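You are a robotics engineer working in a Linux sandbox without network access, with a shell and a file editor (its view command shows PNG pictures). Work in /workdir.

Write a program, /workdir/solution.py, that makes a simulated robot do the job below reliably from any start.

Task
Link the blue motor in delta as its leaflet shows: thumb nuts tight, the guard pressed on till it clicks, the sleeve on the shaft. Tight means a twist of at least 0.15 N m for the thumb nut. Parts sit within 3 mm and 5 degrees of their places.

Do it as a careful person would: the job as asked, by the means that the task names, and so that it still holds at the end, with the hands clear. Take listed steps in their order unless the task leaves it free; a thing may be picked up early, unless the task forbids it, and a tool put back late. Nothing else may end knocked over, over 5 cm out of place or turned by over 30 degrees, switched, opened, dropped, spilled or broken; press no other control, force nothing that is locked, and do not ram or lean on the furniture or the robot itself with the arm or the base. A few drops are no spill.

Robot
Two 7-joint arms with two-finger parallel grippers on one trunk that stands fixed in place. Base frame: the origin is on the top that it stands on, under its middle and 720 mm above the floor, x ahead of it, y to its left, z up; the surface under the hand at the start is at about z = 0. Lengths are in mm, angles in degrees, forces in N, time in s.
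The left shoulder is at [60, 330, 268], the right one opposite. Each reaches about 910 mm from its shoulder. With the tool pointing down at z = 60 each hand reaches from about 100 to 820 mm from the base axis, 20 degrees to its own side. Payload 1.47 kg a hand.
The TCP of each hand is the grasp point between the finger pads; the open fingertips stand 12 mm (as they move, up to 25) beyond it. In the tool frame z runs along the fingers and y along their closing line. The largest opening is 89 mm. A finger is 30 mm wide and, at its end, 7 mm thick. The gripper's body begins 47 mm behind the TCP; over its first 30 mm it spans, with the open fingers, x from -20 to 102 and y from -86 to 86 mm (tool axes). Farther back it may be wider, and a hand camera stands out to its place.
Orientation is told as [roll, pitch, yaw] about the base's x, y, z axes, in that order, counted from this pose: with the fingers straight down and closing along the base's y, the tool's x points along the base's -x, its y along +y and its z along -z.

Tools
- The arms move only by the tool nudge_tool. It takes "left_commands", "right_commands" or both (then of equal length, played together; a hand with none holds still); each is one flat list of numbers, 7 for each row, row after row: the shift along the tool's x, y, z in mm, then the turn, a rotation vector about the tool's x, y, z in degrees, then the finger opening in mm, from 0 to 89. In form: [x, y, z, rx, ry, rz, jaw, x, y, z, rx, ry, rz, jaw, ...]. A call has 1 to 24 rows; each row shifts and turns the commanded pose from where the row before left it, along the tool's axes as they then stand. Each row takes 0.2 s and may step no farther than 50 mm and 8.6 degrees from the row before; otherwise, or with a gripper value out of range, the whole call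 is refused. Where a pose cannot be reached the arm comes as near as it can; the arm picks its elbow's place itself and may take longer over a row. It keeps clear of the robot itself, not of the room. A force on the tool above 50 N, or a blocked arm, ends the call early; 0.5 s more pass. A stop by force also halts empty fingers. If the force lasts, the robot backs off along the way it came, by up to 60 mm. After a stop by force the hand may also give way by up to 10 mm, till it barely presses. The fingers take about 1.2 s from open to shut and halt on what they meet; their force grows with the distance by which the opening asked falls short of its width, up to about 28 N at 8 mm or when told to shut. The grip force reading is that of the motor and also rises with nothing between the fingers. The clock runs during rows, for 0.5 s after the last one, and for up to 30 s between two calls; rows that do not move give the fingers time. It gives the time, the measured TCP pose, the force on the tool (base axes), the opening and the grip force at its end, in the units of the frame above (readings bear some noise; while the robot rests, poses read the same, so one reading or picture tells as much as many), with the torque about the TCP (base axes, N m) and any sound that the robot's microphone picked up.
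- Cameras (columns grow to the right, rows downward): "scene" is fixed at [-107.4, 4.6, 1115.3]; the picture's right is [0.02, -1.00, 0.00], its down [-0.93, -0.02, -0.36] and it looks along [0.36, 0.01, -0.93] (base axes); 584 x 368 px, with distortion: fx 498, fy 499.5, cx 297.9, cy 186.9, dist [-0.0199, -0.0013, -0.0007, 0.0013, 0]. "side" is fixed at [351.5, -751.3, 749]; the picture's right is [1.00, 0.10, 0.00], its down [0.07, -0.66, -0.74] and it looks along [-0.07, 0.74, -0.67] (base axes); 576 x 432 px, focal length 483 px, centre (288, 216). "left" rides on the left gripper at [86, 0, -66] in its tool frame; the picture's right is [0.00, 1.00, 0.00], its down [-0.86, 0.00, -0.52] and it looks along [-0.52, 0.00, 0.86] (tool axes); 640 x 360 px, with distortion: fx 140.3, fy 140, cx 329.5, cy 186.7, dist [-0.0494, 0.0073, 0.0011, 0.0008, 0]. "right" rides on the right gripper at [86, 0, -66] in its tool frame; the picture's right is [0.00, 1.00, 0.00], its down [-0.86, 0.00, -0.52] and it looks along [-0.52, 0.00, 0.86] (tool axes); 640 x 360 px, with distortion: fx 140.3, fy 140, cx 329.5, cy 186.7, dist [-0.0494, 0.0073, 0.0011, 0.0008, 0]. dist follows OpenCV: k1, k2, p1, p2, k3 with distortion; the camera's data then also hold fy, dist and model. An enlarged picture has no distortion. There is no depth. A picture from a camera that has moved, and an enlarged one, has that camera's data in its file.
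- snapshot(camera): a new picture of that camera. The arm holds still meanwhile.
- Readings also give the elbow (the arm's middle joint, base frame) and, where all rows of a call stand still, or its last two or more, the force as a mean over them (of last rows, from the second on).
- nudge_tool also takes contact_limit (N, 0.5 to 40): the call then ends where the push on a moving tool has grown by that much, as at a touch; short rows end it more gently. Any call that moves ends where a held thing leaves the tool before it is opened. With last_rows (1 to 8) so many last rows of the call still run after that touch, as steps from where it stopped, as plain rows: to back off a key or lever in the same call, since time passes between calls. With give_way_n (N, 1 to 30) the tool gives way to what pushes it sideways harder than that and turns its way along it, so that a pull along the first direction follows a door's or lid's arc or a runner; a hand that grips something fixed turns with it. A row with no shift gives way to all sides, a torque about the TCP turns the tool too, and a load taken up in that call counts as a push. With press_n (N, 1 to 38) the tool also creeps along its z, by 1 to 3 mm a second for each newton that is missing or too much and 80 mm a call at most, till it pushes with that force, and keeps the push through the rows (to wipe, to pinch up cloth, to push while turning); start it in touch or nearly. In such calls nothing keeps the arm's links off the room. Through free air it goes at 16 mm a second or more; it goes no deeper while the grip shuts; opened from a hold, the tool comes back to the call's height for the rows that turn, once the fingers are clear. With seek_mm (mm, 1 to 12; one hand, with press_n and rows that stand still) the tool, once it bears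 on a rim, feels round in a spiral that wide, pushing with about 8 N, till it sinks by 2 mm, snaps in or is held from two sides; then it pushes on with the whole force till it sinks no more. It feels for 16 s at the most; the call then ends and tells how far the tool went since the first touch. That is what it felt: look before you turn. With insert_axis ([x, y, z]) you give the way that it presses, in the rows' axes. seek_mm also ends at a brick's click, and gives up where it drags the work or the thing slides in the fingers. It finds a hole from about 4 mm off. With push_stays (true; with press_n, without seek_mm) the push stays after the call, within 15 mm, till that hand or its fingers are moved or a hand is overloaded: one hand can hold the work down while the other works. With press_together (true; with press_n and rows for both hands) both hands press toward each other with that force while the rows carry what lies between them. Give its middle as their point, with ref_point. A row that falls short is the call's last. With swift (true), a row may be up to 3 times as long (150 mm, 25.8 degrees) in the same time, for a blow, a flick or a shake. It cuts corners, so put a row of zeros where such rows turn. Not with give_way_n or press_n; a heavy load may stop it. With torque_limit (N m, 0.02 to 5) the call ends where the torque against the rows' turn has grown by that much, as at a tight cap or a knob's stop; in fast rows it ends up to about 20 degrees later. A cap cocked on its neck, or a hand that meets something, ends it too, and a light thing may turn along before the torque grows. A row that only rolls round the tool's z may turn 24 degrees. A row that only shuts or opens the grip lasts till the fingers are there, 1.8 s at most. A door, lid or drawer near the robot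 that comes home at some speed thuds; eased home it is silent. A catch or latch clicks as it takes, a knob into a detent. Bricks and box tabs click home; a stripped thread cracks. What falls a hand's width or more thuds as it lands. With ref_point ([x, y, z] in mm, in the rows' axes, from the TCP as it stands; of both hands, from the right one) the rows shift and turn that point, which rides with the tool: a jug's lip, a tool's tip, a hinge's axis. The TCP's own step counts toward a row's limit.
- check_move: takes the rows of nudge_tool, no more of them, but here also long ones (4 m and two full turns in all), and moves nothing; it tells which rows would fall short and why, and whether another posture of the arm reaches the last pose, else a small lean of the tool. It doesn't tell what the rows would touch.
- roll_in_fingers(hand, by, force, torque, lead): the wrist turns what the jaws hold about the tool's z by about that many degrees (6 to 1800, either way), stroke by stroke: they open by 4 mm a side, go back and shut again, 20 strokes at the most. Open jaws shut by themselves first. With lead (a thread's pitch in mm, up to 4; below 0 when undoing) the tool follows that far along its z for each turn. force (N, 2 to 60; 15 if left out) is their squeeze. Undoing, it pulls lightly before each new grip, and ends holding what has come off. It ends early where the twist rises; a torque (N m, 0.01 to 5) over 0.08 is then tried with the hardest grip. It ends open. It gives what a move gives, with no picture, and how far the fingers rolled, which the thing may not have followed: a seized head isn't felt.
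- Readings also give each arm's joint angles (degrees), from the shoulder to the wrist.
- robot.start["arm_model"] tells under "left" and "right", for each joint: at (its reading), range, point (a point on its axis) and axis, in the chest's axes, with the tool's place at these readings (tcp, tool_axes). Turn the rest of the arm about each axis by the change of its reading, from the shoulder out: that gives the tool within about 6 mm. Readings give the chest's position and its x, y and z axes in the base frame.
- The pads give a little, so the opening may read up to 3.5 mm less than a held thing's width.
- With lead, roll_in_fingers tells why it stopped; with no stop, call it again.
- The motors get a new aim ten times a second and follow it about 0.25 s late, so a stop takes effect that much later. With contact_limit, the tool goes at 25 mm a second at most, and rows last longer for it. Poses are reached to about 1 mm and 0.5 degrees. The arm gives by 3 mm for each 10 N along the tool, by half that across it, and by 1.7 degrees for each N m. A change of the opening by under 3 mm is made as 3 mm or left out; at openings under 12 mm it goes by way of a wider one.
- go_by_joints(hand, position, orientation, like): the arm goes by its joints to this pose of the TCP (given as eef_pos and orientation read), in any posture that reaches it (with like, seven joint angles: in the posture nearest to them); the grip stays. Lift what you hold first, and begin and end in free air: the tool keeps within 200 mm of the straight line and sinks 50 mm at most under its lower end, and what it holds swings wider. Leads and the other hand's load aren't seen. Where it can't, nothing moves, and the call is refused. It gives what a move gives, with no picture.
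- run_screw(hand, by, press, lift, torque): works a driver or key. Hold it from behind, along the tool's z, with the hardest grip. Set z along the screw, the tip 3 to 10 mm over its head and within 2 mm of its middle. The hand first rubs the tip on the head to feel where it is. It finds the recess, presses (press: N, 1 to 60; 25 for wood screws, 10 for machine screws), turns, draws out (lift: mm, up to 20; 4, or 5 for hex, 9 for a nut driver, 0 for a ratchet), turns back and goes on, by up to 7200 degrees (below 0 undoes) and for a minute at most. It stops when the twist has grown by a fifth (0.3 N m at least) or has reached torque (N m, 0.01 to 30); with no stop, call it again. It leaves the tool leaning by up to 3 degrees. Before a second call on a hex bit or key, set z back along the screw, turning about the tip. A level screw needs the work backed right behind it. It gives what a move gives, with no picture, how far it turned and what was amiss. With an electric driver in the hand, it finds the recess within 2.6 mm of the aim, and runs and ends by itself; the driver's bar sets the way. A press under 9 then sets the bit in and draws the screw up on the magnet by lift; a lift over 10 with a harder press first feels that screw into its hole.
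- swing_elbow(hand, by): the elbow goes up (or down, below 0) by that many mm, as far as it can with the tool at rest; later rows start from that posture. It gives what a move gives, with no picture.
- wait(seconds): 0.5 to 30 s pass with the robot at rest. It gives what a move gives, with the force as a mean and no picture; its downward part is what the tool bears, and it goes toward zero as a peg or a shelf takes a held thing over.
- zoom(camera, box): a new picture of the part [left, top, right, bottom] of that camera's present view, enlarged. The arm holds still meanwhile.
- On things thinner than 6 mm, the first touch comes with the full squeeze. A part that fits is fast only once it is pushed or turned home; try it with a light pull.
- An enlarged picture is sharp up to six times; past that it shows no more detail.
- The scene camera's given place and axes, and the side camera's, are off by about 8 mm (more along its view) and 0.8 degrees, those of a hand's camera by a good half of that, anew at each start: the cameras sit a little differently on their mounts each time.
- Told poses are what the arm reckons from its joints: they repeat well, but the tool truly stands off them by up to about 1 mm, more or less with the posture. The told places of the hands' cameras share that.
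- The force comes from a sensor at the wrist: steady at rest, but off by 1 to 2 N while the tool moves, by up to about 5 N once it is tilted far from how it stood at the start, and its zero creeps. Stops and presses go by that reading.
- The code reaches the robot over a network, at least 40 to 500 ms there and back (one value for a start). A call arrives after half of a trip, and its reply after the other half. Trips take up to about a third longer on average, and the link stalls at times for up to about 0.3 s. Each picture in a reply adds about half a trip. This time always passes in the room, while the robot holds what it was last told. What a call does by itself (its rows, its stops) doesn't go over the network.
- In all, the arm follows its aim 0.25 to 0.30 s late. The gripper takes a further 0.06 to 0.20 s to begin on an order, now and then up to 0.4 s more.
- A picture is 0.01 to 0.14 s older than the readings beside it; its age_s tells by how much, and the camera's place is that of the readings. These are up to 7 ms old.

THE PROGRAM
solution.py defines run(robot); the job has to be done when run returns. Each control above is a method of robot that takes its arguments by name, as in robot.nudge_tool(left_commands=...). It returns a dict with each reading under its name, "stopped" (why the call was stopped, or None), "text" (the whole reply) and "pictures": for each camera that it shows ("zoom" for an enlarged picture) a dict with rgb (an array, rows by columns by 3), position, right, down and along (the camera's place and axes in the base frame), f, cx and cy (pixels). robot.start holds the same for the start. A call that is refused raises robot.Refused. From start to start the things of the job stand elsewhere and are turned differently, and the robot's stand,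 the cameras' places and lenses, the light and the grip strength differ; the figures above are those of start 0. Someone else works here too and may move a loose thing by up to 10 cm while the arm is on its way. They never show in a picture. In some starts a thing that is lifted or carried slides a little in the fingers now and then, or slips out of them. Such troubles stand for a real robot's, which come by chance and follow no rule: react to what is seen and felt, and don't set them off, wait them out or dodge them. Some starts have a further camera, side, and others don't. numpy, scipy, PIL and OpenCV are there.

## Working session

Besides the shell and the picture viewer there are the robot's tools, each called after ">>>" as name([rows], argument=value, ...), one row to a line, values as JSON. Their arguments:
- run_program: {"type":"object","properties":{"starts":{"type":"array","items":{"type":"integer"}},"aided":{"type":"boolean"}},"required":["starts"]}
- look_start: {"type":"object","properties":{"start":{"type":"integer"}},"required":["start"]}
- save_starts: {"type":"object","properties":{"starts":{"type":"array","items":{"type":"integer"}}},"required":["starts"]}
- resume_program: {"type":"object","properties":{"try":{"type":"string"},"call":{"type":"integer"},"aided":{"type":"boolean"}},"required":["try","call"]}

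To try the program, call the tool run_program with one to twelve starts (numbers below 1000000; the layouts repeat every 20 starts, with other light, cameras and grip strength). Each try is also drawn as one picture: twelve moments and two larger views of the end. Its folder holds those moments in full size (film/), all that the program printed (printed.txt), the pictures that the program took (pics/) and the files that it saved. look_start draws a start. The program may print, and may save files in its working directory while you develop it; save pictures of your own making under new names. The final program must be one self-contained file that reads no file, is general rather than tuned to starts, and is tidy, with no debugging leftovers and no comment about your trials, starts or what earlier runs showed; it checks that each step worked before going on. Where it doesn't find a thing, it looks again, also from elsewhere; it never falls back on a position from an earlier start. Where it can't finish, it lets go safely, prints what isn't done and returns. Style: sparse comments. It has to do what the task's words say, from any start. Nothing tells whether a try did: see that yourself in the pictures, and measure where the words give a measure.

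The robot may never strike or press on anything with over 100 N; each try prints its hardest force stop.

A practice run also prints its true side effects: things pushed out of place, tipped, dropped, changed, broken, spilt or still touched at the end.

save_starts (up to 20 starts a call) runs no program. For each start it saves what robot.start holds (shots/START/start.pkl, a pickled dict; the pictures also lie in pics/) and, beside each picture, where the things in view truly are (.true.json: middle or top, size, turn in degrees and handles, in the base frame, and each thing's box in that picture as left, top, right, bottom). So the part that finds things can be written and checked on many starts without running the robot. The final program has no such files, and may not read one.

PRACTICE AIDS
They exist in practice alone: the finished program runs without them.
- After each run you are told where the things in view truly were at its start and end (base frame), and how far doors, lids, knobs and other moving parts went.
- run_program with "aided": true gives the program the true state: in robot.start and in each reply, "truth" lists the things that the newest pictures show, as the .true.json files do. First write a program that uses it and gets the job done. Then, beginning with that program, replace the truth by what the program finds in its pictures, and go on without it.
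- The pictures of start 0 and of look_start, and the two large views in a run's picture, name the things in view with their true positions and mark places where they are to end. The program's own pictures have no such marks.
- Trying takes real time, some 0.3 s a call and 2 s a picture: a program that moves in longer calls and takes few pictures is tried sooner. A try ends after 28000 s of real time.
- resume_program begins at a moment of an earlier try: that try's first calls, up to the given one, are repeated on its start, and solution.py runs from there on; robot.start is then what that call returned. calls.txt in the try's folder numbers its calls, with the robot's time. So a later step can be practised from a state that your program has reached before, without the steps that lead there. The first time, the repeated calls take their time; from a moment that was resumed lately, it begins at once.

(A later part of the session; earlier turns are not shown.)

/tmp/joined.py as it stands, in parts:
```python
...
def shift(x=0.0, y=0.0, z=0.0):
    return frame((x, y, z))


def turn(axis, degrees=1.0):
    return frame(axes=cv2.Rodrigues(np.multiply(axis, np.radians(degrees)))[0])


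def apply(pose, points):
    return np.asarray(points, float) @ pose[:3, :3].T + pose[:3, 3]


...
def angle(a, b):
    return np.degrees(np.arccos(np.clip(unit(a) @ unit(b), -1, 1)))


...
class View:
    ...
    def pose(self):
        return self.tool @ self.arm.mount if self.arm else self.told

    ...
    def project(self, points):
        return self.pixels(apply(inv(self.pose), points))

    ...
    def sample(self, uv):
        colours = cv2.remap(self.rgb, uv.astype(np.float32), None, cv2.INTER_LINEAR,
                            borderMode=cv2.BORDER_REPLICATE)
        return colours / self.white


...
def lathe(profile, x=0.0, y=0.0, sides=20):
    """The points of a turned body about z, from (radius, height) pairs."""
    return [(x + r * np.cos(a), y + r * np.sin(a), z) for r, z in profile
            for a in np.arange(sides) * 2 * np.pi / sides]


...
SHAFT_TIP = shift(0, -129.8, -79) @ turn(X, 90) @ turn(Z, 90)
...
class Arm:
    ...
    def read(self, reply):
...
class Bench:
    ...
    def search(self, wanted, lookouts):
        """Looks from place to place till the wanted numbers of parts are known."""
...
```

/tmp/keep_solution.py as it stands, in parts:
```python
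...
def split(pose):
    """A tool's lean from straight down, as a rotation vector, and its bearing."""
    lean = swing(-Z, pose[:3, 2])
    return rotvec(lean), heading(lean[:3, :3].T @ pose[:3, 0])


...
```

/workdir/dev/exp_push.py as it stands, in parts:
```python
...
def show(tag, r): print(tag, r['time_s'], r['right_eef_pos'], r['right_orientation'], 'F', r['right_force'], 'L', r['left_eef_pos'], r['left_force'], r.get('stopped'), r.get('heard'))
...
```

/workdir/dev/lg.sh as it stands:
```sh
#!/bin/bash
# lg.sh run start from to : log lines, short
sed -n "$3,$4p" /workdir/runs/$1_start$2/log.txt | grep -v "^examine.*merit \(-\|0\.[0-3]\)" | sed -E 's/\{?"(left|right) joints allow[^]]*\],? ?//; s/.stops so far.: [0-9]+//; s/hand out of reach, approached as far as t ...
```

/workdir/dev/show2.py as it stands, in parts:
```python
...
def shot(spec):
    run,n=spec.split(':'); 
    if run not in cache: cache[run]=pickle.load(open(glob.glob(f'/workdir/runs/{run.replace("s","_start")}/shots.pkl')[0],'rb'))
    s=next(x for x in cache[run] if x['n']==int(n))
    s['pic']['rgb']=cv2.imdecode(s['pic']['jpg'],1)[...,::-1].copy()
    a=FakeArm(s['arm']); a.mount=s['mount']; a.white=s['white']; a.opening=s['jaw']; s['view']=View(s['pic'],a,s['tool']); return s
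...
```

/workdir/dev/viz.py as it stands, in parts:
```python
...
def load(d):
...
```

```bash
cd /workdir; dev/lg.sh 028 130 940 975 210; echo; dev/lg.sh 028 130 116 128 210; echo;  dev/lg.sh 028 135 195 240 210; echo; dev/lg.sh 028 114 757 769 210; echo;  dev/lg.sh 028 113 185 196 210
```

```text
sight_held -> #938 True [-14.3  -0.2  29.7] z[ 0.96  0.01 -0.28] x179.9 0.71
sight_shaft -> #939 [252.4  10.2 154. ] z[0. 0. 1.] x-0.3 0.32
  #941 t=1208.6 r n=1 [251.6 -151.0 99.6] [0.0 -16.4 90.1] F [0.3 -0.7 -1.6] Tz 0.01 o 22.1 q 2 -45 40 172 56 51 85 ez 503   
sight_held [-14.3  -0.2  29.7] z[ 0.96  0.01 -0.28] x179.9
sight_held -> #942 True [-14.3  -0.2  29.7] z[ 0.96  0.01 -0.28] x179.9 0.72
sight_shaft -> #943 [252.4  10.2 154. ] z[0. 0. 1.] x-0.3 0.43
  #945 t=1209.9 r n=1 [251.8 -150.9 99.9] [0.0 -16.5 90.1] F [0.2 -0.6 -1.7] Tz 0.01 o 22.1 q 2 -45 39 172 57 51 85 ez 503   
line_up -> [ 251.7 -113.3   99.5] z[-0.    0.28 -0.96] x-90.0
  #946 t=1211.8 r n=16 [251.4 -140.5 99.6] [0.0 -16.5 90.1] F [0.1 -1.4 -1.5] Tz 0.0 o 22.1 q 3 -44 41 171 58 50 86 ez 507 {cl5} {'stopped': ' 6 (right hand): force by as much as was asked; the commanded pose n
  #947 t=1214.4 r n=10 [251.4 -140.3 99.6] [0.2 -16.0 89.7] F [-0.8 -9.4 1.6] Tz 0.02 o 22.1 q 3 -44 42 171 57 50 87 ez 507 {'press_n': 8}  
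  #948 t=1231.2 r n=5 [252.0 -138.2 100.1] [-1.0 -15.7 90.0] F [1.7 -9.6 0.7] Tz 0.03 o 22.1 q 4 -44 42 172 57 48 88 ez 505 {'press_n': 8 'seek_mm': 4} {'the right tool went since the first touch': [0.6 1.8 0.5
  #949 t=1235.8 r n=20 [251.3 -138.3 98.9] [0.0 -15.7 89.8] F [0.2 -8.3 -0.5] Tz 0.0 o 22.1 q 4 -43 41 171 57 49 88 ez 509 {'press_n': 8}  
  #950 t=1240.4 r n=20 [251.0 -138.2 98.8] [-0.1 -16.0 89.8] F [0.4 -8.4 -1.1] Tz -0.01 o 22.1 q 4 -43 41 171 57 48 88 ez 509 {'press_n': 8}  
  #951 t=1245.0 r n=20 [250.9 -138.0 98.6] [-0.1 -15.8 89.8] F [0.2 -5.2 -1.7] Tz -0.01 o 22.1 q 4 -43 41 171 56 48 88 ez 510 {'press_n': 8}  
  #952 t=1246.4 r n=4 [251.3 -150.1 99.5] [-0.2 -16.1 90.0] F [0.3 -1.0 -1.9] Tz 0.0 o 22.1 q 4 -45 38 173 55 50 86 ez 505 {cl9}  
pulls_free -> True
  #953 t=1247.2 r n=1 [251.2 -150.9 99.7] [-0.2 -16.1 90.0] F [0.1 -1.0 -2.0] Tz 0.0 o 22.1 q 4 -45 38 173 55 50 86 ez 505   
insert -> WARN off [ -0.52 -37.57   0.21] load [0. 0. 0.]
  #955 t=1248.0 r n=1 [251.2 -150.9 99.7] [-0.2 -16.1 90.0] F [0.1 -0.8 -1.9] Tz -0.01 o 22.1 q 4 -45 38 173 55 50 86 ez 505   
sight_held [-14.3  -0.2  29.7] z[ 0.96  0.01 -0.28] x179.9
sight_held -> #956 True [-14.6  -0.3  26.8] z[ 0.99  0.01 -0.12] x179.8 0.49
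sight_shaft -> #957 [252.4  10.2 154. ] z[0. 0. 1.] x-0.3 0.45
line_up -> False
put_down 
  #960 t=1258.6 r n=2 [252.0 -151.4 180.0] [0.1 -16.3 89.8] F [0.2 -0.7 -2.0] Tz 0.01 o 22.1 q 2 -57 28 165 42 68 93 ez 468   
  #961 t=1260.5 r n=0 [313.8 -339.0 179.5] [0.0 -6.6 134.9] F [0.2 -0.6 -1.5] Tz -0.01 o 22.1 q -5 -37 -0 157 4 66 38 ez 533 {'like': '-5 -38 -1 157 4 66 38'}  
  #963 t=1261.5 r n=2 [314.3 -338.3 104.2] [-0.4 -6.9 134.9] F [0.2 -0.6 -1.4] Tz -0.01 o 22.1 q -5 -28 -0 165 6 49 36 ez 551   
  #964 t=1264.2 r n=6 [311.5 -336.6 54.4] [0.0 -6.6 134.9] F [0.0 -0.4 -1.7] Tz -0.01 o 22.1 q -4 -18 0 168 7 36 35 ez 563 {cl6}  
  #965 t=1266.1 r n=6 [310.9 -336.3 44.7] [0.1 -6.6 135.4] F [0.2 -1.2 -1.0] Tz -0.01 o 22.1 q -4 -16 -0 168 8 33 34 ez 564 {cl4} {'stopped': ' 6 (right hand): force by as much as was asked; the commanded pose 
  #966 t=1267.1 r n=1 [310.9 -336.2 44.6] [0.1 -6.6 135.4] F [0.2 -0.6 -1.6] Tz -0.01 o 32.0 q -4 -16 -0 168 8 33 34 ez 564   
  #967 t=1268.3 r n=3 [313.6 -338.8 104.1] [-0.6 -6.7 135.0] F [0.4 -1.0 -1.6] Tz -0.01 o 32.0 q -5 -29 -0 165 6 49 36 ez 550   
put_down -> [ 299.3 -323.4   18.9] z[ 0.7  -0.71  0.  ] x131.0
attempt -> False
attempt ======== shaft sleeve t=1268.3 real=2015 cpu=151
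  #969 t=1269.8 r n=1 [318.0 -342.2 101.2] [-0.3 -11.7 134.2] F [0.3 -0.6 -1.8] Tz -0.01 o 32.0 q -5 -23 -3 161 8 51 32 ez 558   
approach -> True

  #140 t=110.4 l n=0 [203.0 275.7 101.2] [-10.6 -11.6 -177.7] F [-0.1 -0.5 -0.3] Tz -0.03 o 24.8 q 18 -46 10 174 3 67 23 ez 508 {'like': '18 -46 10 174 3 67 23'}  
  #142 t=111.2 l n=1 [204.6 276.8 101.0] [-9.9 -11.8 -177.7] F [0.0 -0.6 0.0] Tz -0.03 o 24.8 q 17 -46 9 174 3 67 22 ez 508   
approach -> True
examine -> #143 link [197.3 284.8  15.8] tilt 0 x180 merit 0.84
recheck -> True
  #145 t=114.6 l n=2 [204.0 284.4 100.4] [0.4 -12.1 179.8] F [0.3 0.0 0.1] Tz -0.01 o 24.8 q 14 -52 -0 177 3 67 12 ez 489   
approach -> True
pick left link hold 0 [198.  284.8  39.8] z[-0.21  0.   -0.98] x-0.3
  #146 t=117.0 l n=5 [199.4 284.6 53.9] [-0.1 -12.2 179.7] F [0.4 -0.4 0.3] Tz -0.02 o 24.8 q -0 -44 23 181 23 56 -1 ez 511 {cl6}  
  #147 t=118.6 l n=5 [199.4 284.7 53.1] [-0.1 -12.2 179.7] F [0.2 -0.6 -0.3] Tz -0.03 o 24.8 q -0 -44 23 181 23 55 -1 ez 512 {cl6}  
  #148 t=119.9 l n=3 [203.8 284.4 99.6] [0.0 -12.1 179.7] F [0.1 -0.3 -0.2] Tz -0.02 o 24.8 q -3 -54 20 176 19 70 -1 ez 480   
pick -> WARN
attempt -> False

  #211 t=251.2 l n=1 [351.0 10.2 233.1] [0.3 -5.5 179.7] F [0.1 0.1 -0.1] Tz -0.01 o 26.0 q 42 -4 3 120 5 68 43 ez 564   
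  #212 t=254.8 l n=0 [189.2 121.7 180.0] [-0.2 -11.9 20.2] F [0.4 -0.2 -0.1] Tz 0.0 o 26.0 q 66 -47 2 164 -12 63 -87 ez 507 {'like': '66 -46 2 163 -12 63 -87'}  
  #214 t=256.4 l n=2 [189.3 121.6 87.9] [0.5 -12.0 19.7] F [0.4 0.2 -0.3] Tz -0.01 o 26.0 q 64 -33 3 172 -16 41 -82 ez 543   
approach -> True
examine -> #215 link [205.6 128.7   7.2] tilt 90 x-70 merit 0.87
recheck -> True
  #217 t=261.7 l n=1 [196.5 125.2 88.6] [-0.6 -5.9 20.3] F [0.2 -0.4 0.2] Tz -0.01 o 26.0 q 64 -34 -5 173 -13 40 -90 ez 540   
approach -> True
pick left link hold 1 [198.5 126.1  27.9] z[ 0.1   0.04 -0.99] x-160.0
  #218 t=264.4 l n=5 [198.6 125.9 42.7] [-0.3 -6.1 20.3] F [0.3 -0.1 0.1] Tz -0.01 o 26.0 q 61 -21 -4 174 -17 26 -88 ez 560 {cl6}  
  #219 t=266.0 l n=5 [199.0 125.3 38.5] [-0.3 -6.2 20.2] F [0.2 0.1 1.3] Tz -0.01 o 26.0 q 60 -19 -3 174 -17 24 -87 ez 562 {cl6} {'stopped': ' 4 (left hand): force by as much as was asked; the commanded pose no
  #220 t=267.5 l n=3 [195.8 125.7 88.6] [0.1 -5.8 20.2] F [0.4 -0.2 0.3] Tz -0.01 o 26.0 q 64 -34 -4 172 -13 41 -90 ez 541   
pick -> WARN
attempt -> False
attempt ======== link 3 t=267.5 real=382 cpu=49
  #223 t=270.8 l n=1 [195.1 125.7 129.6] [0.0 -5.9 19.9] F [0.2 0.6 0.2] Tz -0.02 o 26.0 q 65 -41 -4 169 -11 52 -92 ez 523   
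  #224 t=275.2 l n=0 [196.1 125.3 129.4] [-0.2 5.8 -159.9] F [0.4 -0.1 -0.2] Tz -0.01 o 26.0 q 57 -41 4 169 -4 51 83 ez 524 {'like': '60 -41 1 169 -7 51 85'}  
  #226 t=276.7 l n=1 [195.0 124.6 88.4] [-0.1 6.3 -159.9] F [0.6 0.0 -0.1] Tz -0.01 o 26.0 q 56 -34 6 172 -5 40 85 ez 541   
approach -> True
examine -> #227 link [205.3 127.2   7.2] tilt 90 x-70 merit 0.88
recheck -> True
  #229 t=281.6 l n=1 [195.3 123.4 87.3] [0.4 5.7 -159.9] F [0.1 -0.3 0.2] Tz -0.01 o 26.0 q 56 -33 5 173 -4 39 84 ez 542   
approach -> True
pick left link hold 1 [198.2 124.6  27.9] z[ 0.1   0.04 -0.99] x20.2
  #230 t=284.4 l n=5 [197.4 123.9 42.0] [0.4 5.7 -159.9] F [0.3 0.0 0.2] Tz -0.01 o 26.0 q 53 -21 7 175 -7 25 86 ez 561 {cl6}  
  #231 t=285.9 l n=5 [197.8 123.9 38.3] [0.3 5.9 -159.7] F [0.6 -0.4 1.0] Tz -0.01 o 26.0 q 52 -19 8 175 -8 24 87 ez 562 {cl6} {'stopped': ' 4 (left hand): force by as much as was asked; the commanded pose now 
  #232 t=287.4 l n=3 [195.2 123.3 88.8] [0.1 6.1 -159.9] F [0.5 -0.4 0.2] Tz -0.01 o 26.0 q 56 -33 6 172 -4 40 84 ez 541   
pick -> WARN
attempt -> False
attempt ======== link 3 t=287.4 real=401 cpu=53
  #235 t=290.6 l n=1 [195.2 123.6 88.3] [-0.1 6.1 -159.9] F [0.1 -0.2 0.0] Tz -0.01 o 26.0 q 55 -33 6 172 -4 40 84 ez 542   
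  #236 t=292.7 l n=0 [181.5 118.1 87.1] [-0.1 35.3 -159.9] F [0.4 -0.1 0.4] Tz 0.0 o 26.0 q 78 -22 8 168 -40 52 136 ez 559 {'like': '81 -22 5 168 -41 53 137'}  
  #238 t=294.2 l n=1 [181.9 118.8 85.9] [0.3 34.6 -159.7] F [0.3 -0.2 0.1] Tz 0.02 o 26.0 q 78 -23 8 168 -40 52 135 ez 558   
approach -> True
examine -> #239 link [205.9 126.8   7.2] tilt 90 x-70 merit 0.88
recheck -> True
  #241 t=299.4 l n=1 [182.9 118.4 85.6] [-0.1 35.2 -159.9] F [0.1 -0.2 0.3] Tz 0.02 o 26.0 q 78 -22 8 168 -40 52 136 ez 559   
approach -> True
pick left link hold 1 [199.3 124.3  29.2] z[ 0.54  0.2  -0.82] x20.3
  #242 t=302.1 l n=5 [195.6 123.7 42.9] [-0.2 35.2 -159.9] F [0.5 -0.5 0.2] Tz 0.05 o 26.0 q 72 -11 8 168 -52 43 145 ez 566 {cl6}  
  #243 t=304.3 l n=5 [198.9 123.9 29.0] [-0.1 35.2 -159.9] F [0.4 -0.6 1.3] Tz 0.03 o 26.0 q 70 -7 8 167 -57 41 149 ez 565 {cl6} {'stopped': ' 5 (left hand): force by as much as was asked; the commanded pose no
  #244 t=306.0 l n=1 [198.8 125.0 29.3] [0.0 35.2 -159.4] F [-0.4 -0.1 0.8] Tz 0.03 o 16.1 q 70 -7 8 167 -57 42 150 ez 565   
  #245 t=307.7 l n=4 [182.1 118.5 86.0] [0.0 34.6 -160.0] F [0.4 -0.1 -0.2] Tz 0.01 o 16.1 q 76 -23 10 168 -39 51 134 ez 558   
sight_held [-2.  -0.  25.3] z[-0.82  0.   -0.58] x90.0
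sight_held -> #246 True [ 3.   0.  33.1] z[-0.76 -0.01 -0.65] x90.7 0.73
pick -> True

examine -> #738 nut [ 511.1 -152.6    8.7] tilt 90 x-7 merit 0.83
recheck -> True
  #741 t=1162.3 r n=1 [494.5 -159.6 130.0] [-5.1 17.9 -162.6] F [0.0 -1.0 1.1] Tz 0.02 o 32.9 q 10 -1 12 143 12 20 -8 ez 562   
  #742 t=1164.3 r n=0 [499.8 -152.2 130.7] [-0.1 18.2 -178.5] F [-0.3 -0.9 1.1] Tz 0.03 o 32.9 q 10 0 13 140 -17 23 36 ez 561 {'like': '30 0 -7 140 -16 24 35'}  
  #744 t=1165.9 r n=1 [499.4 -153.6 88.5] [-0.1 17.8 -178.4] F [-0.2 -0.3 1.1] Tz 0.02 o 32.9 q 10 7 12 141 -25 17 42 ez 553   
  #745 t=1167.0 r n=1 [499.6 -152.7 87.1] [0.2 18.1 -178.3] F [-0.4 -0.6 1.1] Tz 0.01 o 32.9 q 10 7 11 141 -27 17 44 ez 553 {cl8}  
approach -> True
pick right nut hold 16 [ 509.1 -152.6   28. ] z[ 0.31  0.01 -0.95] x1.5
  #746 t=1169.8 r n=5 [507.1 -153.0 41.8] [0.2 18.1 -178.3] F [-0.3 -0.6 1.2] Tz 0.01 o 32.9 q 14 16 5 139 -38 11 54 ez 536 {cl6}  
  #747 t=1171.8 r n=5 [508.1 -152.4 33.7] [0.2 18.1 -178.3] F [0.0 -0.8 1.3] Tz 0.02 o 32.9 q 15 17 4 138 -40 10 56 ez 533 {cl6} {'stopped': ' 5 (right hand): force by as much as was asked; the commanded pose n
  #748 t=1173.5 r n=3 [500.3 -153.3 87.8] [-0.1 17.7 -178.9] F [-0.3 -0.7 0.9] Tz 0.02 o 32.9 q 9 7 12 141 -25 17 43 ez 553   
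pick -> WARN
attempt -> False

examine -> #203 link [149.4 218.3  15.4] tilt 0 x92 merit 0.85
recheck -> True
  #205 t=195.4 l n=1 [145.2 214.5 99.3] [-0.1 -45.0 47.5] F [0.4 0.2 0.2] Tz 0.03 o 30.4 q 91 -25 6 169 -24 75 -23 ez 556   
approach -> True
pick left link hold 6 [145.7 214.3  39.2] z[ 0.48  0.52 -0.71] x-132.9
  #206 t=197.9 l n=5 [145.2 214.0 53.5] [-0.2 -45.0 47.5] F [0.0 -0.2 -0.1] Tz 0.02 o 30.4 q 88 -12 6 170 -28 63 -16 ez 565 {cl6}  
  #207 t=199.6 l n=5 [145.8 213.8 39.0] [-0.2 -45.1 47.1] F [0.3 0.0 0.1] Tz 0.03 o 30.4 q 88 -8 6 170 -31 60 -14 ez 565 {cl6}  
  #208 t=200.8 l n=1 [145.8 213.9 39.0] [-0.2 -45.1 47.1] F [0.2 -0.1 0.1] Tz 0.03 o 0.0 q 88 -8 6 170 -31 60 -14 ez 565   
  #209 t=202.3 l n=1 [145.8 213.9 39.0] [-0.2 -45.1 47.1] F [0.3 -0.1 0.1] Tz 0.03 o 30.1 q 88 -8 6 170 -31 60 -14 ez 565   
  #210 t=203.7 l n=4 [145.5 214.9 99.6] [0.5 -45.0 46.6] F [0.2 0.0 -0.1] Tz 0.02 o 30.1 q 92 -25 4 169 -25 75 -23 ez 556   
pick -> WARN
attempt -> False
```

```bash
cd /workdir/dev; python3 show2.py 028s107:829 028s107:828 028s130:939 028s130:956; ./lg.sh 028 107 915 925 210; grep -h "sight_shaft" ../runs/02[58]_start*/log.txt | awk '{print $NF}' | sort -n | tr '\n' ' '
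```

```text
line_up -> [301.4 -11.3  99.4] z[ 0.    0.2  -0.98] x-90.8
  #900 t=1293.0 r n=16 [301.2 -37.6 99.1] [0.1 -11.4 89.2] F [0.4 -0.6 0.4] Tz 0.02 o 21.8 q 46 -9 3 153 17 28 125 ez 566 {cl5} {'stopped': ' 7 (right hand): force by as much as was asked; the commanded pose no
  #901 t=1295.7 r n=10 [301.1 -37.6 99.0] [0.2 -11.7 89.0] F [-0.1 -7.4 1.1] Tz -0.02 o 21.8 q 46 -9 3 154 18 28 124 ez 566 {'press_n': 8}  
  #902 t=1302.4 r n=5 [303.3 -9.6 100.4] [1.2 -12.0 89.9] F [0.2 -0.4 -0.2] Tz 0.01 o 21.8 q 46 -5 4 148 18 29 125 ez 564 {'press_n': 8 'seek_mm': 4} {'stopped': ' 5 (right hand): it sank and bears again or is 
insert -> True off [1.95 1.68 1.  ] load [ 0.  -0.1 -0.1]
  #903 t=1303.7 r n=1 [303.3 -9.6 100.4] [1.2 -12.0 89.9] F [0.1 0.0 -0.2] Tz 0.0 o 27.5 q 46 -5 4 148 18 29 125 ez 564   
  #904 t=1305.1 r n=3 [303.0 -9.6 150.5] [1.2 -12.0 89.9] F [0.5 0.2 0.3] Tz 0.01 o 27.5 q 45 -12 5 146 16 39 128 ez 566   
  #907 t=1307.2 l n=1 [149.5 599.9 290.2] [-0.3 -0.1 -160.1] F [-0.3 0.0 -0.6] Tz 0.0 o 0.0 q -72 -39 1 140 0 78 -52 ez 529   
  #908 t=1310.2 l n=0 [311.0 464.9 188.1] [8.9 -2.6 -127.8] F [-0.5 0.1 -0.2] Tz 0.01 o 0.0 q -32 -36 -3 156 9 60 14 ez 536 {'like': '-31 -36 -3 156 8 60 14'}  
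  #909 t=1312.4 l n=0 [305.2 271.3 96.9] [0.1 -14.9 -90.8] F [-0.3 -0.3 -0.1] Tz 0.01 o 0.0 q 8 -33 -6 171 18 42 80 ez 542 {'like': '10 -33 -7 171 16 42 80'}  
  #911 t=1313.5 l n=1 [305.4 271.4 95.6] [0.1 -15.0 -90.9] F [-0.4 -0.3 -0.4] Tz 0.01 o 0.0 q 9 -33 -6 171 18 42 80 ez 543   
0.32 0.37 0.37 0.38 0.38 0.39 0.39 0.4 0.4 0.41 0.43 0.43 0.43 0.44 0.44 0.44 0.45 0.45 0.45 0.45 0.46 0.46 0.46 0.47 0.49 0.5 0.5 0.51 0.51 
```

View /workdir/pics/show.png

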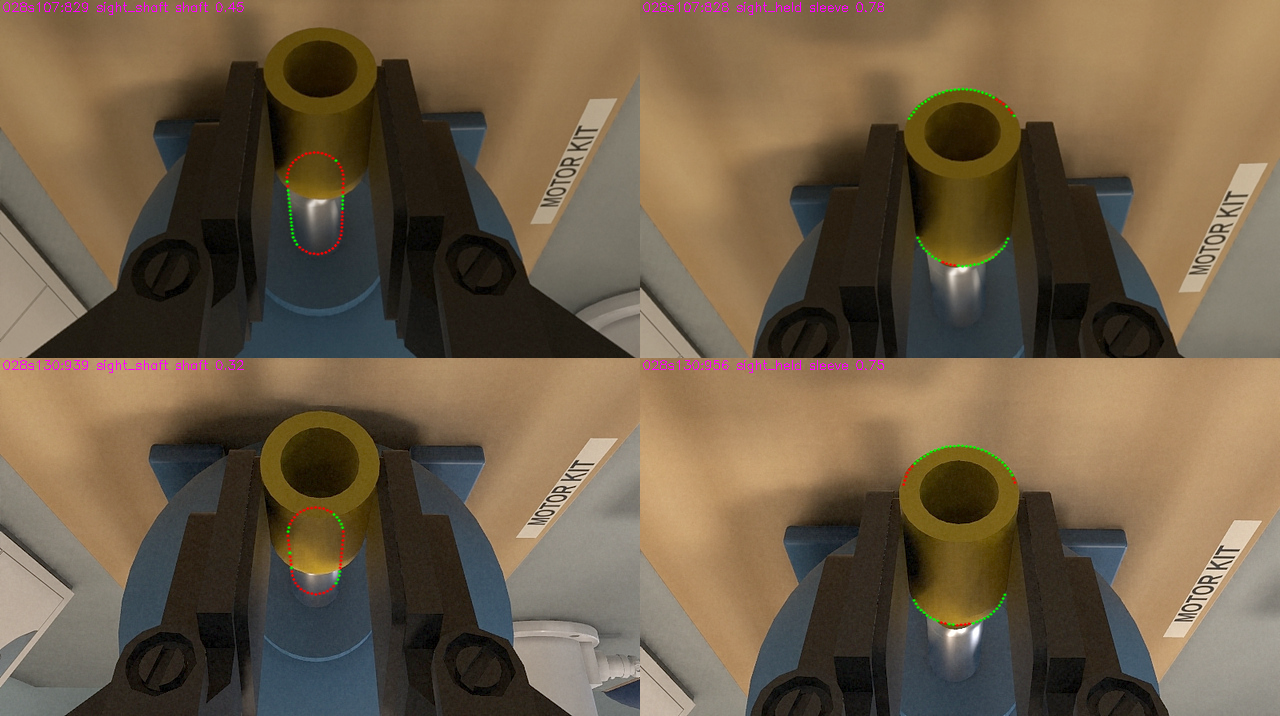

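```bash
cd /workdir/dev; grep -n "examine.*sleeve.*merit 0\.[6-9]\|push_home" ../runs/028_start107/log.txt ../runs/028_start112/log.txt ../runs/028_start119/log.txt | cut -c1-200; python3 - <<'E'
import pickle
for s in (107,112):
    S=pickle.load(open(f'/workdir/runs/028_start{s}/shots.pkl','rb')); print([(x['n'],x['tag']) for x in S[-6:]])
E
ls ../pics | head -50
```

```text
../runs/028_start107/log.txt:87:examine -> #118 sleeve [ 245.4 -161.2   20.8] tilt 90 x73 merit 0.67
../runs/028_start107/log.txt:804:examine -> #795 sleeve [ 246.4 -162.2   20.5] tilt 90 x-84 merit 0.90
../runs/028_start107/log.txt:810:examine -> #802 sleeve [ 246.5 -163.3   20.5] tilt 90 x-41 merit 0.87
../runs/028_start107/log.txt:816:examine -> #809 sleeve [ 246.3 -161.9   20.5] tilt 90 x-84 merit 0.87
../runs/028_start107/log.txt:888:examine -> #874 sleeve [210.3 -85.4  20.5] tilt 90 x163 merit 0.89
../runs/028_start107/log.txt:895:examine -> #881 sleeve [210.8 -85.1  20.5] tilt 90 x-2 merit 0.92
../runs/028_start107/log.txt:938:push_home -> True [303.1 110.4 155.6] z[ 0. -0.  1.] x-0.8 sleeve [ 2.  -1.3  0.3] z[ 0.04 -0.01  1.  ] x3.3
../runs/028_start112/log.txt:93:examine -> #122 sleeve [ 295.8 -262.5   20.6] tilt 90 x103 merit 0.77
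../runs/028_start112/log.txt:897:examine -> #887 sleeve [ 296.  -261.6   20.2] tilt 90 x92 merit 0.91
../runs/028_start112/log.txt:940:push_home -> True [353.4  10.3 155.3] z[ 0. -0.  1.] x-0.1 sleeve [ 2.1 -1.1 -1.9] z[ 0.04 -0.    1.  ] x2.4
../runs/028_start119/log.txt:88:examine -> #119 sleeve [ 245.4 -311.8   21. ] tilt 90 x92 merit 0.71
../runs/028_start119/log.txt:801:examine -> #791 sleeve [ 246.2 -309.9   19.7] tilt 90 x94 merit 0.84
../runs/028_start119/log.txt:842:push_home -> True [303.1 -39.7 154.8] z[-0.  0.  1.] x-0.4 sleeve [ 4.3  0.2 -0.7] z[-0.01  0.01  1.  ] x1.2
[(874, 'recheck'), (881, 'recheck'), (888, 'sight_held'), (896, 'sight_held'), (897, 'sight_shaft'), (925, 'push_home')]
[(864, 'sight_held'), (887, 'recheck'), (894, 'sight_held'), (902, 'sight_held'), (903, 'sight_shaft'), (931, 'push_home')]
a.png
show.png
```

```bash
cd /workdir/dev; python3 show2.py 028s107:795 028s107:809 028s107:820 028s107:874 028s107:881 028s107:925 028s112:887 028s112:894 028s112:931 raw; python3 - <<'E'
import cv2
im=cv2.imread('/workdir/pics/show.png'); cv2.imwrite('/workdir/pics/show.png',cv2.resize(im,None,fx=.8,fy=.8,interpolation=cv2.INTER_AREA))
E
```

```text
(no output)
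```

View /workdir/pics/show.png

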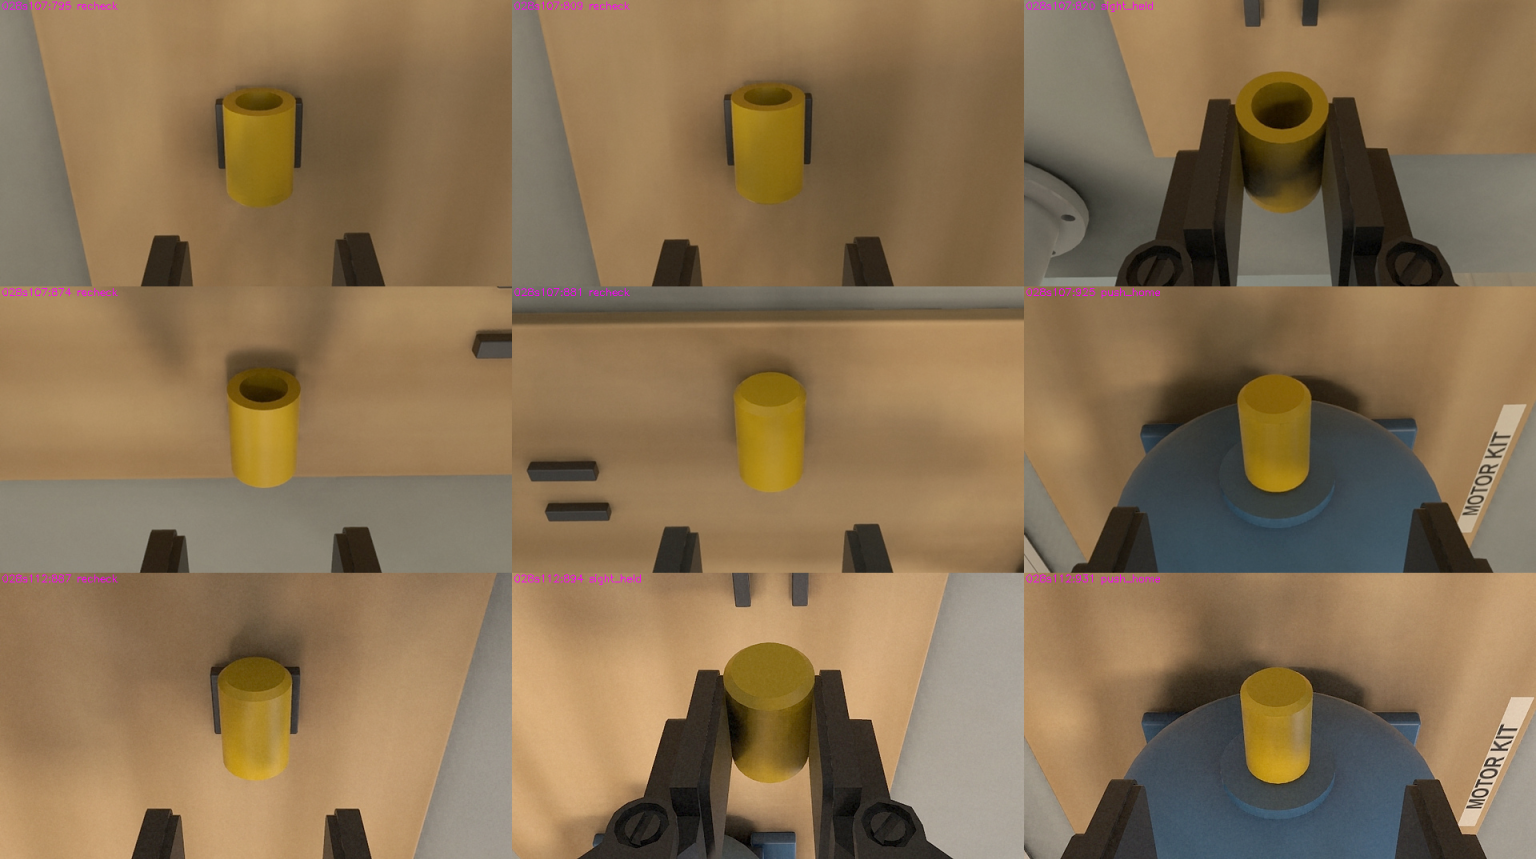

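```bash
cd /workdir/dev; cat > mouth.py <<'E'
from show2 import *
import re
for d in sorted(glob.glob('/workdir/runs/02[458]_start*')):
    run=d.split('/')[-1].replace('_start','s')
    S=pickle.load(open(d+'/shots.pkl','rb')); cache[run]=S; out=[]
    for x in S:
        F=[f for f in x['fits'] if f[0]=='sleeve' and f[2]>0.6]
        if not F: continue
        s=shot(f"{run}:{x['n']}"); v=s['view']; pose=max(F,key=lambda f:f[2])[1]
        other=pose@shift(z=32.7)@turn(X,180)
        near=pose if apply(inv(pose),v.pose[:3,3])[2]<16 else other
        a=angle(apply(inv(near),v.pose[:3,3]),-Z)
        inner,rim=(np.median(v.sample(v.project(apply(near,[lathe([(r,0)])])))[...,:2].sum(-1)) for r in (4,8.7))
        out.append(f"{x['n']}:{x['tag'][:7]} a{a:.0f} {'open' if near is pose else 'cap'} {inner/rim:.2f}")
    print(run,' | '.join(out)); del cache[run]
E
python3 mouth.py
```

```text
024s0 126:notice a85 cap 1.04 | 135:recheck a59 cap 0.89 | 142:sight_h a52 cap 1.06 | 177:push_ho a48 cap 0.98
024s1 120:notice a84 cap 1.03 | 131:recheck a57 cap 0.94 | 138:sight_h a50 cap 1.01 | 175:push_ho a47 cap 0.94
024s11 123:notice a84 cap 1.08 | 135:recheck a60 cap 0.96 | 142:sight_h a51 cap 1.10 | 178:push_ho a46 cap 0.93
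024s2 124:notice a85 cap 1.07 | 134:recheck a58 cap 0.91 | 141:sight_h a51 cap 1.03 | 178:push_ho a47 cap 0.93
024s7 121:notice a84 cap 1.03 | 130:recheck a70 open 0.66 | 137:sight_h a60 open 0.53 | 175:push_ho a46 cap 0.98
024s8 129:notice a84 cap 1.08 | 145:recheck a37 open 0.34 | 152:recheck a65 cap 0.98 | 159:sight_h a62 cap 1.06 | 196:push_ho a47 cap 0.95
025s100 123:notice a84 cap 1.03 | 833:recheck a48 cap 0.92 | 840:sight_h a38 cap 1.01 | 848:sight_h a38 cap 1.00 | 875:push_ho a47 cap 0.89
025s101 118:notice a85 cap 1.06 | 760:recheck a55 cap 0.97 | 767:sight_h a38 cap 0.99 | 775:sight_h a36 cap 1.01 | 802:push_ho a44 cap 0.93
025s102 125:notice a84 cap 1.00 | 848:recheck a51 cap 0.96 | 855:sight_h a40 cap 1.00 | 863:sight_h a36 cap 1.01 | 891:push_ho a44 cap 0.90
025s103 127:notice a85 cap 1.05 | 1090:recheck a48 cap 0.83 | 1097:sight_h a41 cap 1.16 | 1105:sight_h a45 cap 1.08 | 1109:sight_h a44 cap 1.08 | 1137:push_ho a46 cap 0.84
025s105 126:notice a85 cap 1.04 | 809:recheck a96 cap 1.01 | 816:sight_h a96 cap 0.98 | 833:recheck a58 cap 0.99 | 840:sight_h a37 cap 1.03 | 848:sight_h a37 cap 1.00 | 877:push_ho a46 cap 0.93
025s108 126:notice a85 cap 1.07 | 815:recheck a38 open 0.36 | 833:recheck a86 cap 1.04 | 851:recheck a93 open 1.01 | 858:sight_h a97 cap 0.98 | 875:recheck a54 cap 0.99 | 882:sight_h a41 cap 1.01 | 890:sight_h a42 cap 1.01 | 917:push_ho a46 cap 0.98
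025s109 126:notice a84 cap 0.99 | 896:recheck a95 open 1.00 | 903:sight_h a97 cap 1.04 | 920:recheck a53 cap 0.97 | 927:sight_h a41 cap 1.01 | 935:sight_h a42 cap 0.99 | 963:push_ho a46 cap 0.94
025s110 118:notice a85 cap 1.02 | 946:recheck a46 open 0.54 | 964:recheck a94 cap 0.99 | 971:sight_h a97 cap 1.24 | 988:recheck a54 cap 0.99 | 995:sight_h a38 cap 1.00 | 1003:sight_h a38 cap 1.01 | 1033:push_ho a45 cap 0.96
025s111 122:notice a84 cap 1.04 | 879:recheck a46 cap 0.96 | 886:sight_h a39 cap 1.00 | 894:sight_h a38 cap 0.99 | 921:push_ho a41 cap 0.97
025s115 119:notice a85 cap 1.04 | 1103:recheck a48 cap 0.91 | 1110:sight_h a41 cap 1.01 | 1118:sight_h a40 cap 1.01 | 1146:push_ho a45 cap 0.95
025s116 123:notice a84 cap 1.05 | 881:recheck a95 open 1.01 | 888:sight_h a97 open 0.93 | 905:recheck a54 cap 0.96 | 912:sight_h a40 cap 1.03 | 920:sight_h a40 cap 1.02 | 948:push_ho a44 cap 0.97
025s118 124:notice a85 cap 1.03 | 876:recheck a48 cap 0.86 | 883:sight_h a40 cap 1.15 | 891:sight_h a43 cap 1.11 | 920:push_ho a46 cap 0.90
028s104 123:notice a84 cap 1.08 | 924:recheck a95 cap 1.01 | 931:sight_h a98 cap 0.98 | 948:recheck a54 cap 0.96 | 955:sight_h a38 cap 1.00 | 963:sight_h a38 cap 1.01 | 994:push_ho a44 cap 0.97
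028s106 123:notice a85 cap 1.08
028s107 118:notice a84 cap 1.04 | 795:recheck a67 cap 0.72 | 802:recheck a55 open 0.61 | 809:recheck a68 cap 0.72 | 820:sight_h a43 cap 0.46 | 828:sight_h a43 cap 0.34 | 840:sight_h a43 cap 0.33 | 852:sight_h a43 cap 0.34 | 874:recheck a55 open 0.45 | 881:recheck a58 cap 0.99 | 888:sight_h a41 cap 1.01 | 896:sight_h a42 cap 1.01 | 925:push_ho a47 cap 0.95
028s112 122:notice a85 cap 1.00 | 887:recheck a57 cap 0.98 | 894:sight_h a45 cap 1.00 | 902:sight_h a45 cap 1.01 | 931:push_ho a46 cap 0.96
028s113 114:notice a85 cap 1.03 | 1182:recheck a64 open 0.62 | 1189:sight_h a51 open 0.46 | 1206:recheck a59 cap 1.01 | 1213:sight_h a41 cap 1.01 | 1221:sight_h a41 cap 1.03 | 1248:push_ho a46 cap 0.98
028s114 117:notice a84 cap 1.02 | 938:recheck a58 cap 0.93 | 949:sight_h a39 cap 0.97 | 957:sight_h a38 cap 0.97 | 984:push_ho a46 cap 0.97
028s117 977:notice a53 cap 1.00 | 984:recheck a95 open 0.99 | 991:sight_h a97 open 1.01 | 1008:recheck a58 cap 0.97 | 1015:sight_h a40 cap 1.00 | 1023:sight_h a40 cap 1.00 | 1052:push_ho a46 cap 0.94
028s119 119:notice a84 cap 1.07 | 791:recheck a47 cap 0.84 | 798:sight_h a44 cap 1.00 | 806:sight_h a44 cap 1.00 | 833:push_ho a46 cap 0.93
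028s125 837:notice a53 cap 1.01 | 991:recheck a94 open 1.01 | 998:sight_h a98 open 1.03 | 1015:recheck a58 cap 0.60 | 1022:recheck a66 open 0.53 | 1029:sight_h a53 open 0.34 | 1046:recheck a57 cap 1.00 | 1053:sight_h a38 cap 1.00 | 1061:sight_h a38 cap 1.00 | 1091:push_ho a45 cap 0.97
028s128 124:notice a85 cap 1.09
028s130 118:notice a85 cap 1.03 | 919:recheck a36 open 0.44 | 930:sight_h a35 cap 0.35 | 938:sight_h a36 cap 0.35 | 942:sight_h a35 cap 0.34 | 956:sight_h a47 cap 0.37 | 970:recheck a55 open 0.42 | 981:sight_h a56 open 0.31 | 998:recheck a58 cap 0.99 | 1005:sight_h a45 cap 1.00 | 1013:sight_h a43 cap 1.01 | 1042:push_ho a44 cap 0.95
028s135 117:notice a84 cap 1.07 | 988:recheck a46 cap 0.90 | 995:sight_h a40 cap 1.00 | 1003:sight_h a40 cap 1.00 | 1030:push_ho a45 cap 0.88
```

```bash
cd /workdir/dev; cat > shaft.py <<'E'
from show2 import *
import re
for d in sorted(glob.glob('/workdir/runs/02[58]_start*')):
    run=d.split('/')[-1].replace('_start','s')
    S=pickle.load(open(d+'/shots.pkl','rb')); cache[run]=S; out=[]
    X_=[x for x in S if x['tag']=='sight_shaft']
    if not X_: continue
    x=X_[-1]; s=shot(f"{run}:{x['n']}"); v=s['view']; tip=s['motor']@SHAFT_TIP
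    _,pose,sh=x['fits'][0]
    L=open(d+'/log.txt').read(); L=L[L.rindex('sight_shaft ->'):]
    m=re.search(r'insert -> \w+ off \[(.*?)\]',L); off=np.array(m.group(1).split(),float)
    used=sh>0.5
    print(run,'fit dx %.1f share %.2f'%((pose-tip)[0,3],sh),'used' if used else '    ','off',off,'seek' if 'seek_mm' in L else '', 'rock' if 'n=20' in L.split('insert ->')[0] else '')
    del cache[run]
E
python3 shaft.py
```

```text
025s100 fit dx 0.6 share 0.44      off [-0.19 -1.14 -0.3 ]  
025s101 fit dx 0.4 share 0.37      off [-0.02  0.76  0.1 ]  
025s102 fit dx 1.6 share 0.51 used off [-0.19  0.04 -0.8 ]  rock
025s103 fit dx 0.8 share 0.47      off [ 0.99 -0.77  2.23] seek 
025s105 fit dx 0.5 share 0.39      off [-4.11  0.21  1.1 ] seek 
025s108 fit dx 0.4 share 0.41      off [0.14 0.11 0.4 ]  
025s109 fit dx 2.1 share 0.38      off [2.12 0.94 1.1 ] seek 
025s110 fit dx 1.9 share 0.40      off [-5.88  4.18  0.9 ] seek 
025s111 fit dx 1.6 share 0.51 used off [-0.03  2.16 -0.21]  
025s115 fit dx 0.5 share 0.39      off [0.58 0.28 0.  ]  
025s116 fit dx -0.2 share 0.49      off [-0.02  0.09  0.2 ] seek 
025s118 fit dx 1.0 share 0.44      off [ 0.65 -2.24  1.17]  rock
028s104 fit dx 0.6 share 0.37      off [-0.   -0.55  0.3 ]  rock
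028s107 fit dx 1.7 share 0.45      off [1.95 1.68 1.  ] seek 
028s112 fit dx 0.1 share 0.46      off [0.49 0.26 0.4 ]  rock
028s113 fit dx 0.9 share 0.44      off [-0.05 -1.23  0.9 ]  
028s114 fit dx -0.3 share 0.50      off [-0.41 -1.13  0.  ]  
028s117 fit dx 1.2 share 0.38      off [1.95 0.29 1.3 ] seek 
028s119 fit dx 1.1 share 0.43      off [ 0.01  1.15 -0.3 ]  
028s125 fit dx 0.2 share 0.43      off [ 0.2  -1.74  1.2 ]  rock
028s130 fit dx 1.3 share 0.50      off [ 0.29 -1.65  0.7 ]  rock
028s135 fit dx 0.5 share 0.46      off [ 0.23  0.83 -0.1 ]  
```

```bash
cd /workdir/dev; cat cover.py; tail -30 cover1.txt; python3 show2.py 028s106:303 028s106:302 028s106:670 028s106:706
```

```text
exec(open('/workdir/dev/plan.py').read().split("if __name__")[0])
rng=np.random.default_rng(int(sys.argv[1])); pool=[]
for k in range(20):
    M,L,items=layout(k)
    for kind,Ps,t in items:
        loc=apply(inv(M),middle(kind,Ps[0]))
        if kind in('link','nut') and (t['tilt'] or t['foot_top_z'][0]<5 or abs(loc[1])<170 or t['centre'][0]<230): pool.append((kind,inv(M)@Ps[0],t['tilt']))
LAY=[layout(k) for k in range(20)]; print(len(pool)); n=0
while n<int(sys.argv[2]):
    kind,loc,tilt=pool[rng.integers(len(pool))]; k=rng.integers(20); M,L,items=LAY[k]
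    P=M@loc
    if tilt in(0,90,180):
        c=middle(kind,P); P=frame(c+(*rng.uniform(-12,12,2),0))@turn(Z,rng.uniform(0,360))@frame(-c)@P
    part=Part(kind,P); pts=apply(P,corners(kind))
    hard=Room([(BASES,np.eye(4),0),(MAST,np.eye(4),0),(MOTOR,M,3),(STAND,L,0),(GROUND,M,-1.5)])
    if hard.clearance(pts).min()<0: continue
    if pts[:,2].min()>5 and GROUND[0].distance(np.array([*apply(inv(M),part.centre)[:2],TABLE]))>0: continue
    others=[Part(kk,Ps[0]) for kk,Ps,t in items if kk!=kind]; others=[o for o in others if norm(o.centre-part.centre)>(110 if o.kind=='guard' else 55)]
    b=bench(k,kind,others+[part],M,L); seat=M@SEAT[kind]; t0=time.time(); n+=1
    G=list(itertools.islice(grasps(arms,[part],seat,b.room),1)); dt=time.time()-t0
    if not G or G[0][0]>9: print(n,k,kind,'M',M[:2,3],'at',part.centre.round(),'loc',apply(inv(M),part.centre)[:2].round(),'tilt',tilt,'x%.0f z%.0f'%(heading(P[:3,0]),heading(P[:3,2])),describe(*G[0],b,seat) if G else 'NONE','%.1fs'%dt,flush=True)
print('done')
104
16 17 link M [253. -90.] at [118.  25.   7.] loc [-135.  115.] tilt 90 x-81 z-171 r hold 1 cost 9.7 z [-0.19 -0.12 -0.97] skew 5 room 10 str 396 seat [] rel [4.0] 0.6s
24 16 nut M [253.  10.] at [ 477. -238.   10.] loc [ 224. -248.] tilt 90 x124 z124 r hold 16 cost 12.4 z [ 0.01  0.22 -0.97] skew 5 room 5 str 416 seat [] rel [3.5] 0.8s
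34 5 nut M [253. -40.] at [ 322. -467.   12.] loc [  69. -427.] tilt 180 x54 z-36 r hold 7 cost 9.8 z [ 0.66  0.53 -0.53] skew 0 room 20 str 309 seat [] rel [4.7, 7.1] 50.7s
36 2 nut M [353. -40.] at [ 188. -113.   12.] loc [-165.  -73.] tilt 180 x141 z51 r hold 7 cost 9.8 z [-0.5   0.68 -0.53] skew 0 room 13 str 283 seat [] rel [4.5, 7.1] 47.5s
41 7 link M [303. 110.] at [170. 211.   7.] loc [-133.  101.] tilt 90 x88 z-2 l hold 8 cost 11.5 z [-0.21  0.01 -0.98] skew 0 room 9 str 190 seat [] rel [4.0] 4.8s
44 18 nut M [353.  10.] at [507.  99.  10.] loc [154.  89.] tilt 90 x-95 z-95 NONE 5.0s
68 15 nut M [353.  10.] at [178. -65.  11.] loc [-175.  -75.] tilt 180 x139 z49 l hold 10 cost 9.7 z [-0.16 -0.83 -0.53] skew 0 room 15 str 262 seat [] rel [4.5, 7.1] 26.6s
75 8 link M [253.  10.] at [122. 134.   7.] loc [-131.  124.] tilt 90 x75 z-15 l hold 8 cost 12.0 z [ 0.41 -0.03 -0.91] skew 5 room 20 str 195 seat [] rel [4.0] 3.1s
76 16 nut M [253.  10.] at [ 305. -421.   12.] loc [  52. -431.] tilt 180 x-158 z112 r hold 1 cost 9.6 z [ 0.1  -0.84 -0.53] skew 0 room 15 str 277 seat [] rel [4.5, 7.1] 32.3s
91 7 nut M [303. 110.] at [ 370. -325.   12.] loc [  67. -435.] tilt 180 x127 z37 r hold 6 cost 9.6 z [ 0.51 -0.68 -0.53] skew 0 room 15 str 275 seat [] rel [4.5, 7.1] 26.0s
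92 10 nut M [253.  10.] at [ 314. -427.   12.] loc [  61. -437.] tilt 180 x-12 z-102 r hold 11 cost 9.6 z [ 0.04 -0.85 -0.53] skew 0 room 15 str 294 seat [] rel [4.5, 7.1] 6.7s
108 17 nut M [253. -90.] at [  75. -166.   12.] loc [-178.  -76.] tilt 180 x142 z52 r hold 3 cost 9.8 z [ 0.84  0.1  -0.53] skew 0 room 17 str 270 seat [] rel [4.7, 7.1] 16.3s
127 17 nut M [253. -90.] at [ 322. -520.   12.] loc [  69. -430.] tilt 180 x175 z85 r hold 0 cost 9.6 z [-0.08 -0.84 -0.53] skew 0 room 15 str 304 seat [] rel [4.5, 7.1] 13.2s
134 14 nut M [ 353. -190.] at [ 184. -249.   12.] loc [-169.  -59.] tilt 180 x-179 z91 r hold 11 cost 10.0 z [ 0.23 -0.82 -0.53] skew 0 room 20 str 319 seat [] rel [4.7, 7.1] 11.3s
201 13 link M [253. 110.] at [144. 264.  15.] loc [-109.  154.] tilt 0 x-92 z0 NONE 1.4s
222 15 nut M [353.  10.] at [ 407. -425.   12.] loc [  54. -435.] tilt 180 x139 z49 r hold 8 cost 9.6 z [ 0.28 -0.8  -0.53] skew 0 room 15 str 315 seat [] rel [4.5, 7.1] 11.3s
280 8 link M [253.  10.] at [150.   4.  15.] loc [-103.   -6.] tilt 0 x113 z0 NONE 1.8s
282 9 nut M [253. -40.] at [ 490. -285.   10.] loc [ 237. -245.] tilt 90 x107 z107 r hold 16 cost 11.0 z [-0.04  0.85 -0.53] skew 0 room 20 str 486 seat [] rel [4.0] 1.9s
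291 19 nut M [303. -40.] at [ 128. -107.   12.] loc [-175.  -67.] tilt 180 x-2 z-92 r hold 5 cost 9.9 z [ 0.83  0.19 -0.53] skew 0 room 20 str 253 seat [] rel [4.7, 7.1] 19.5s
done
```

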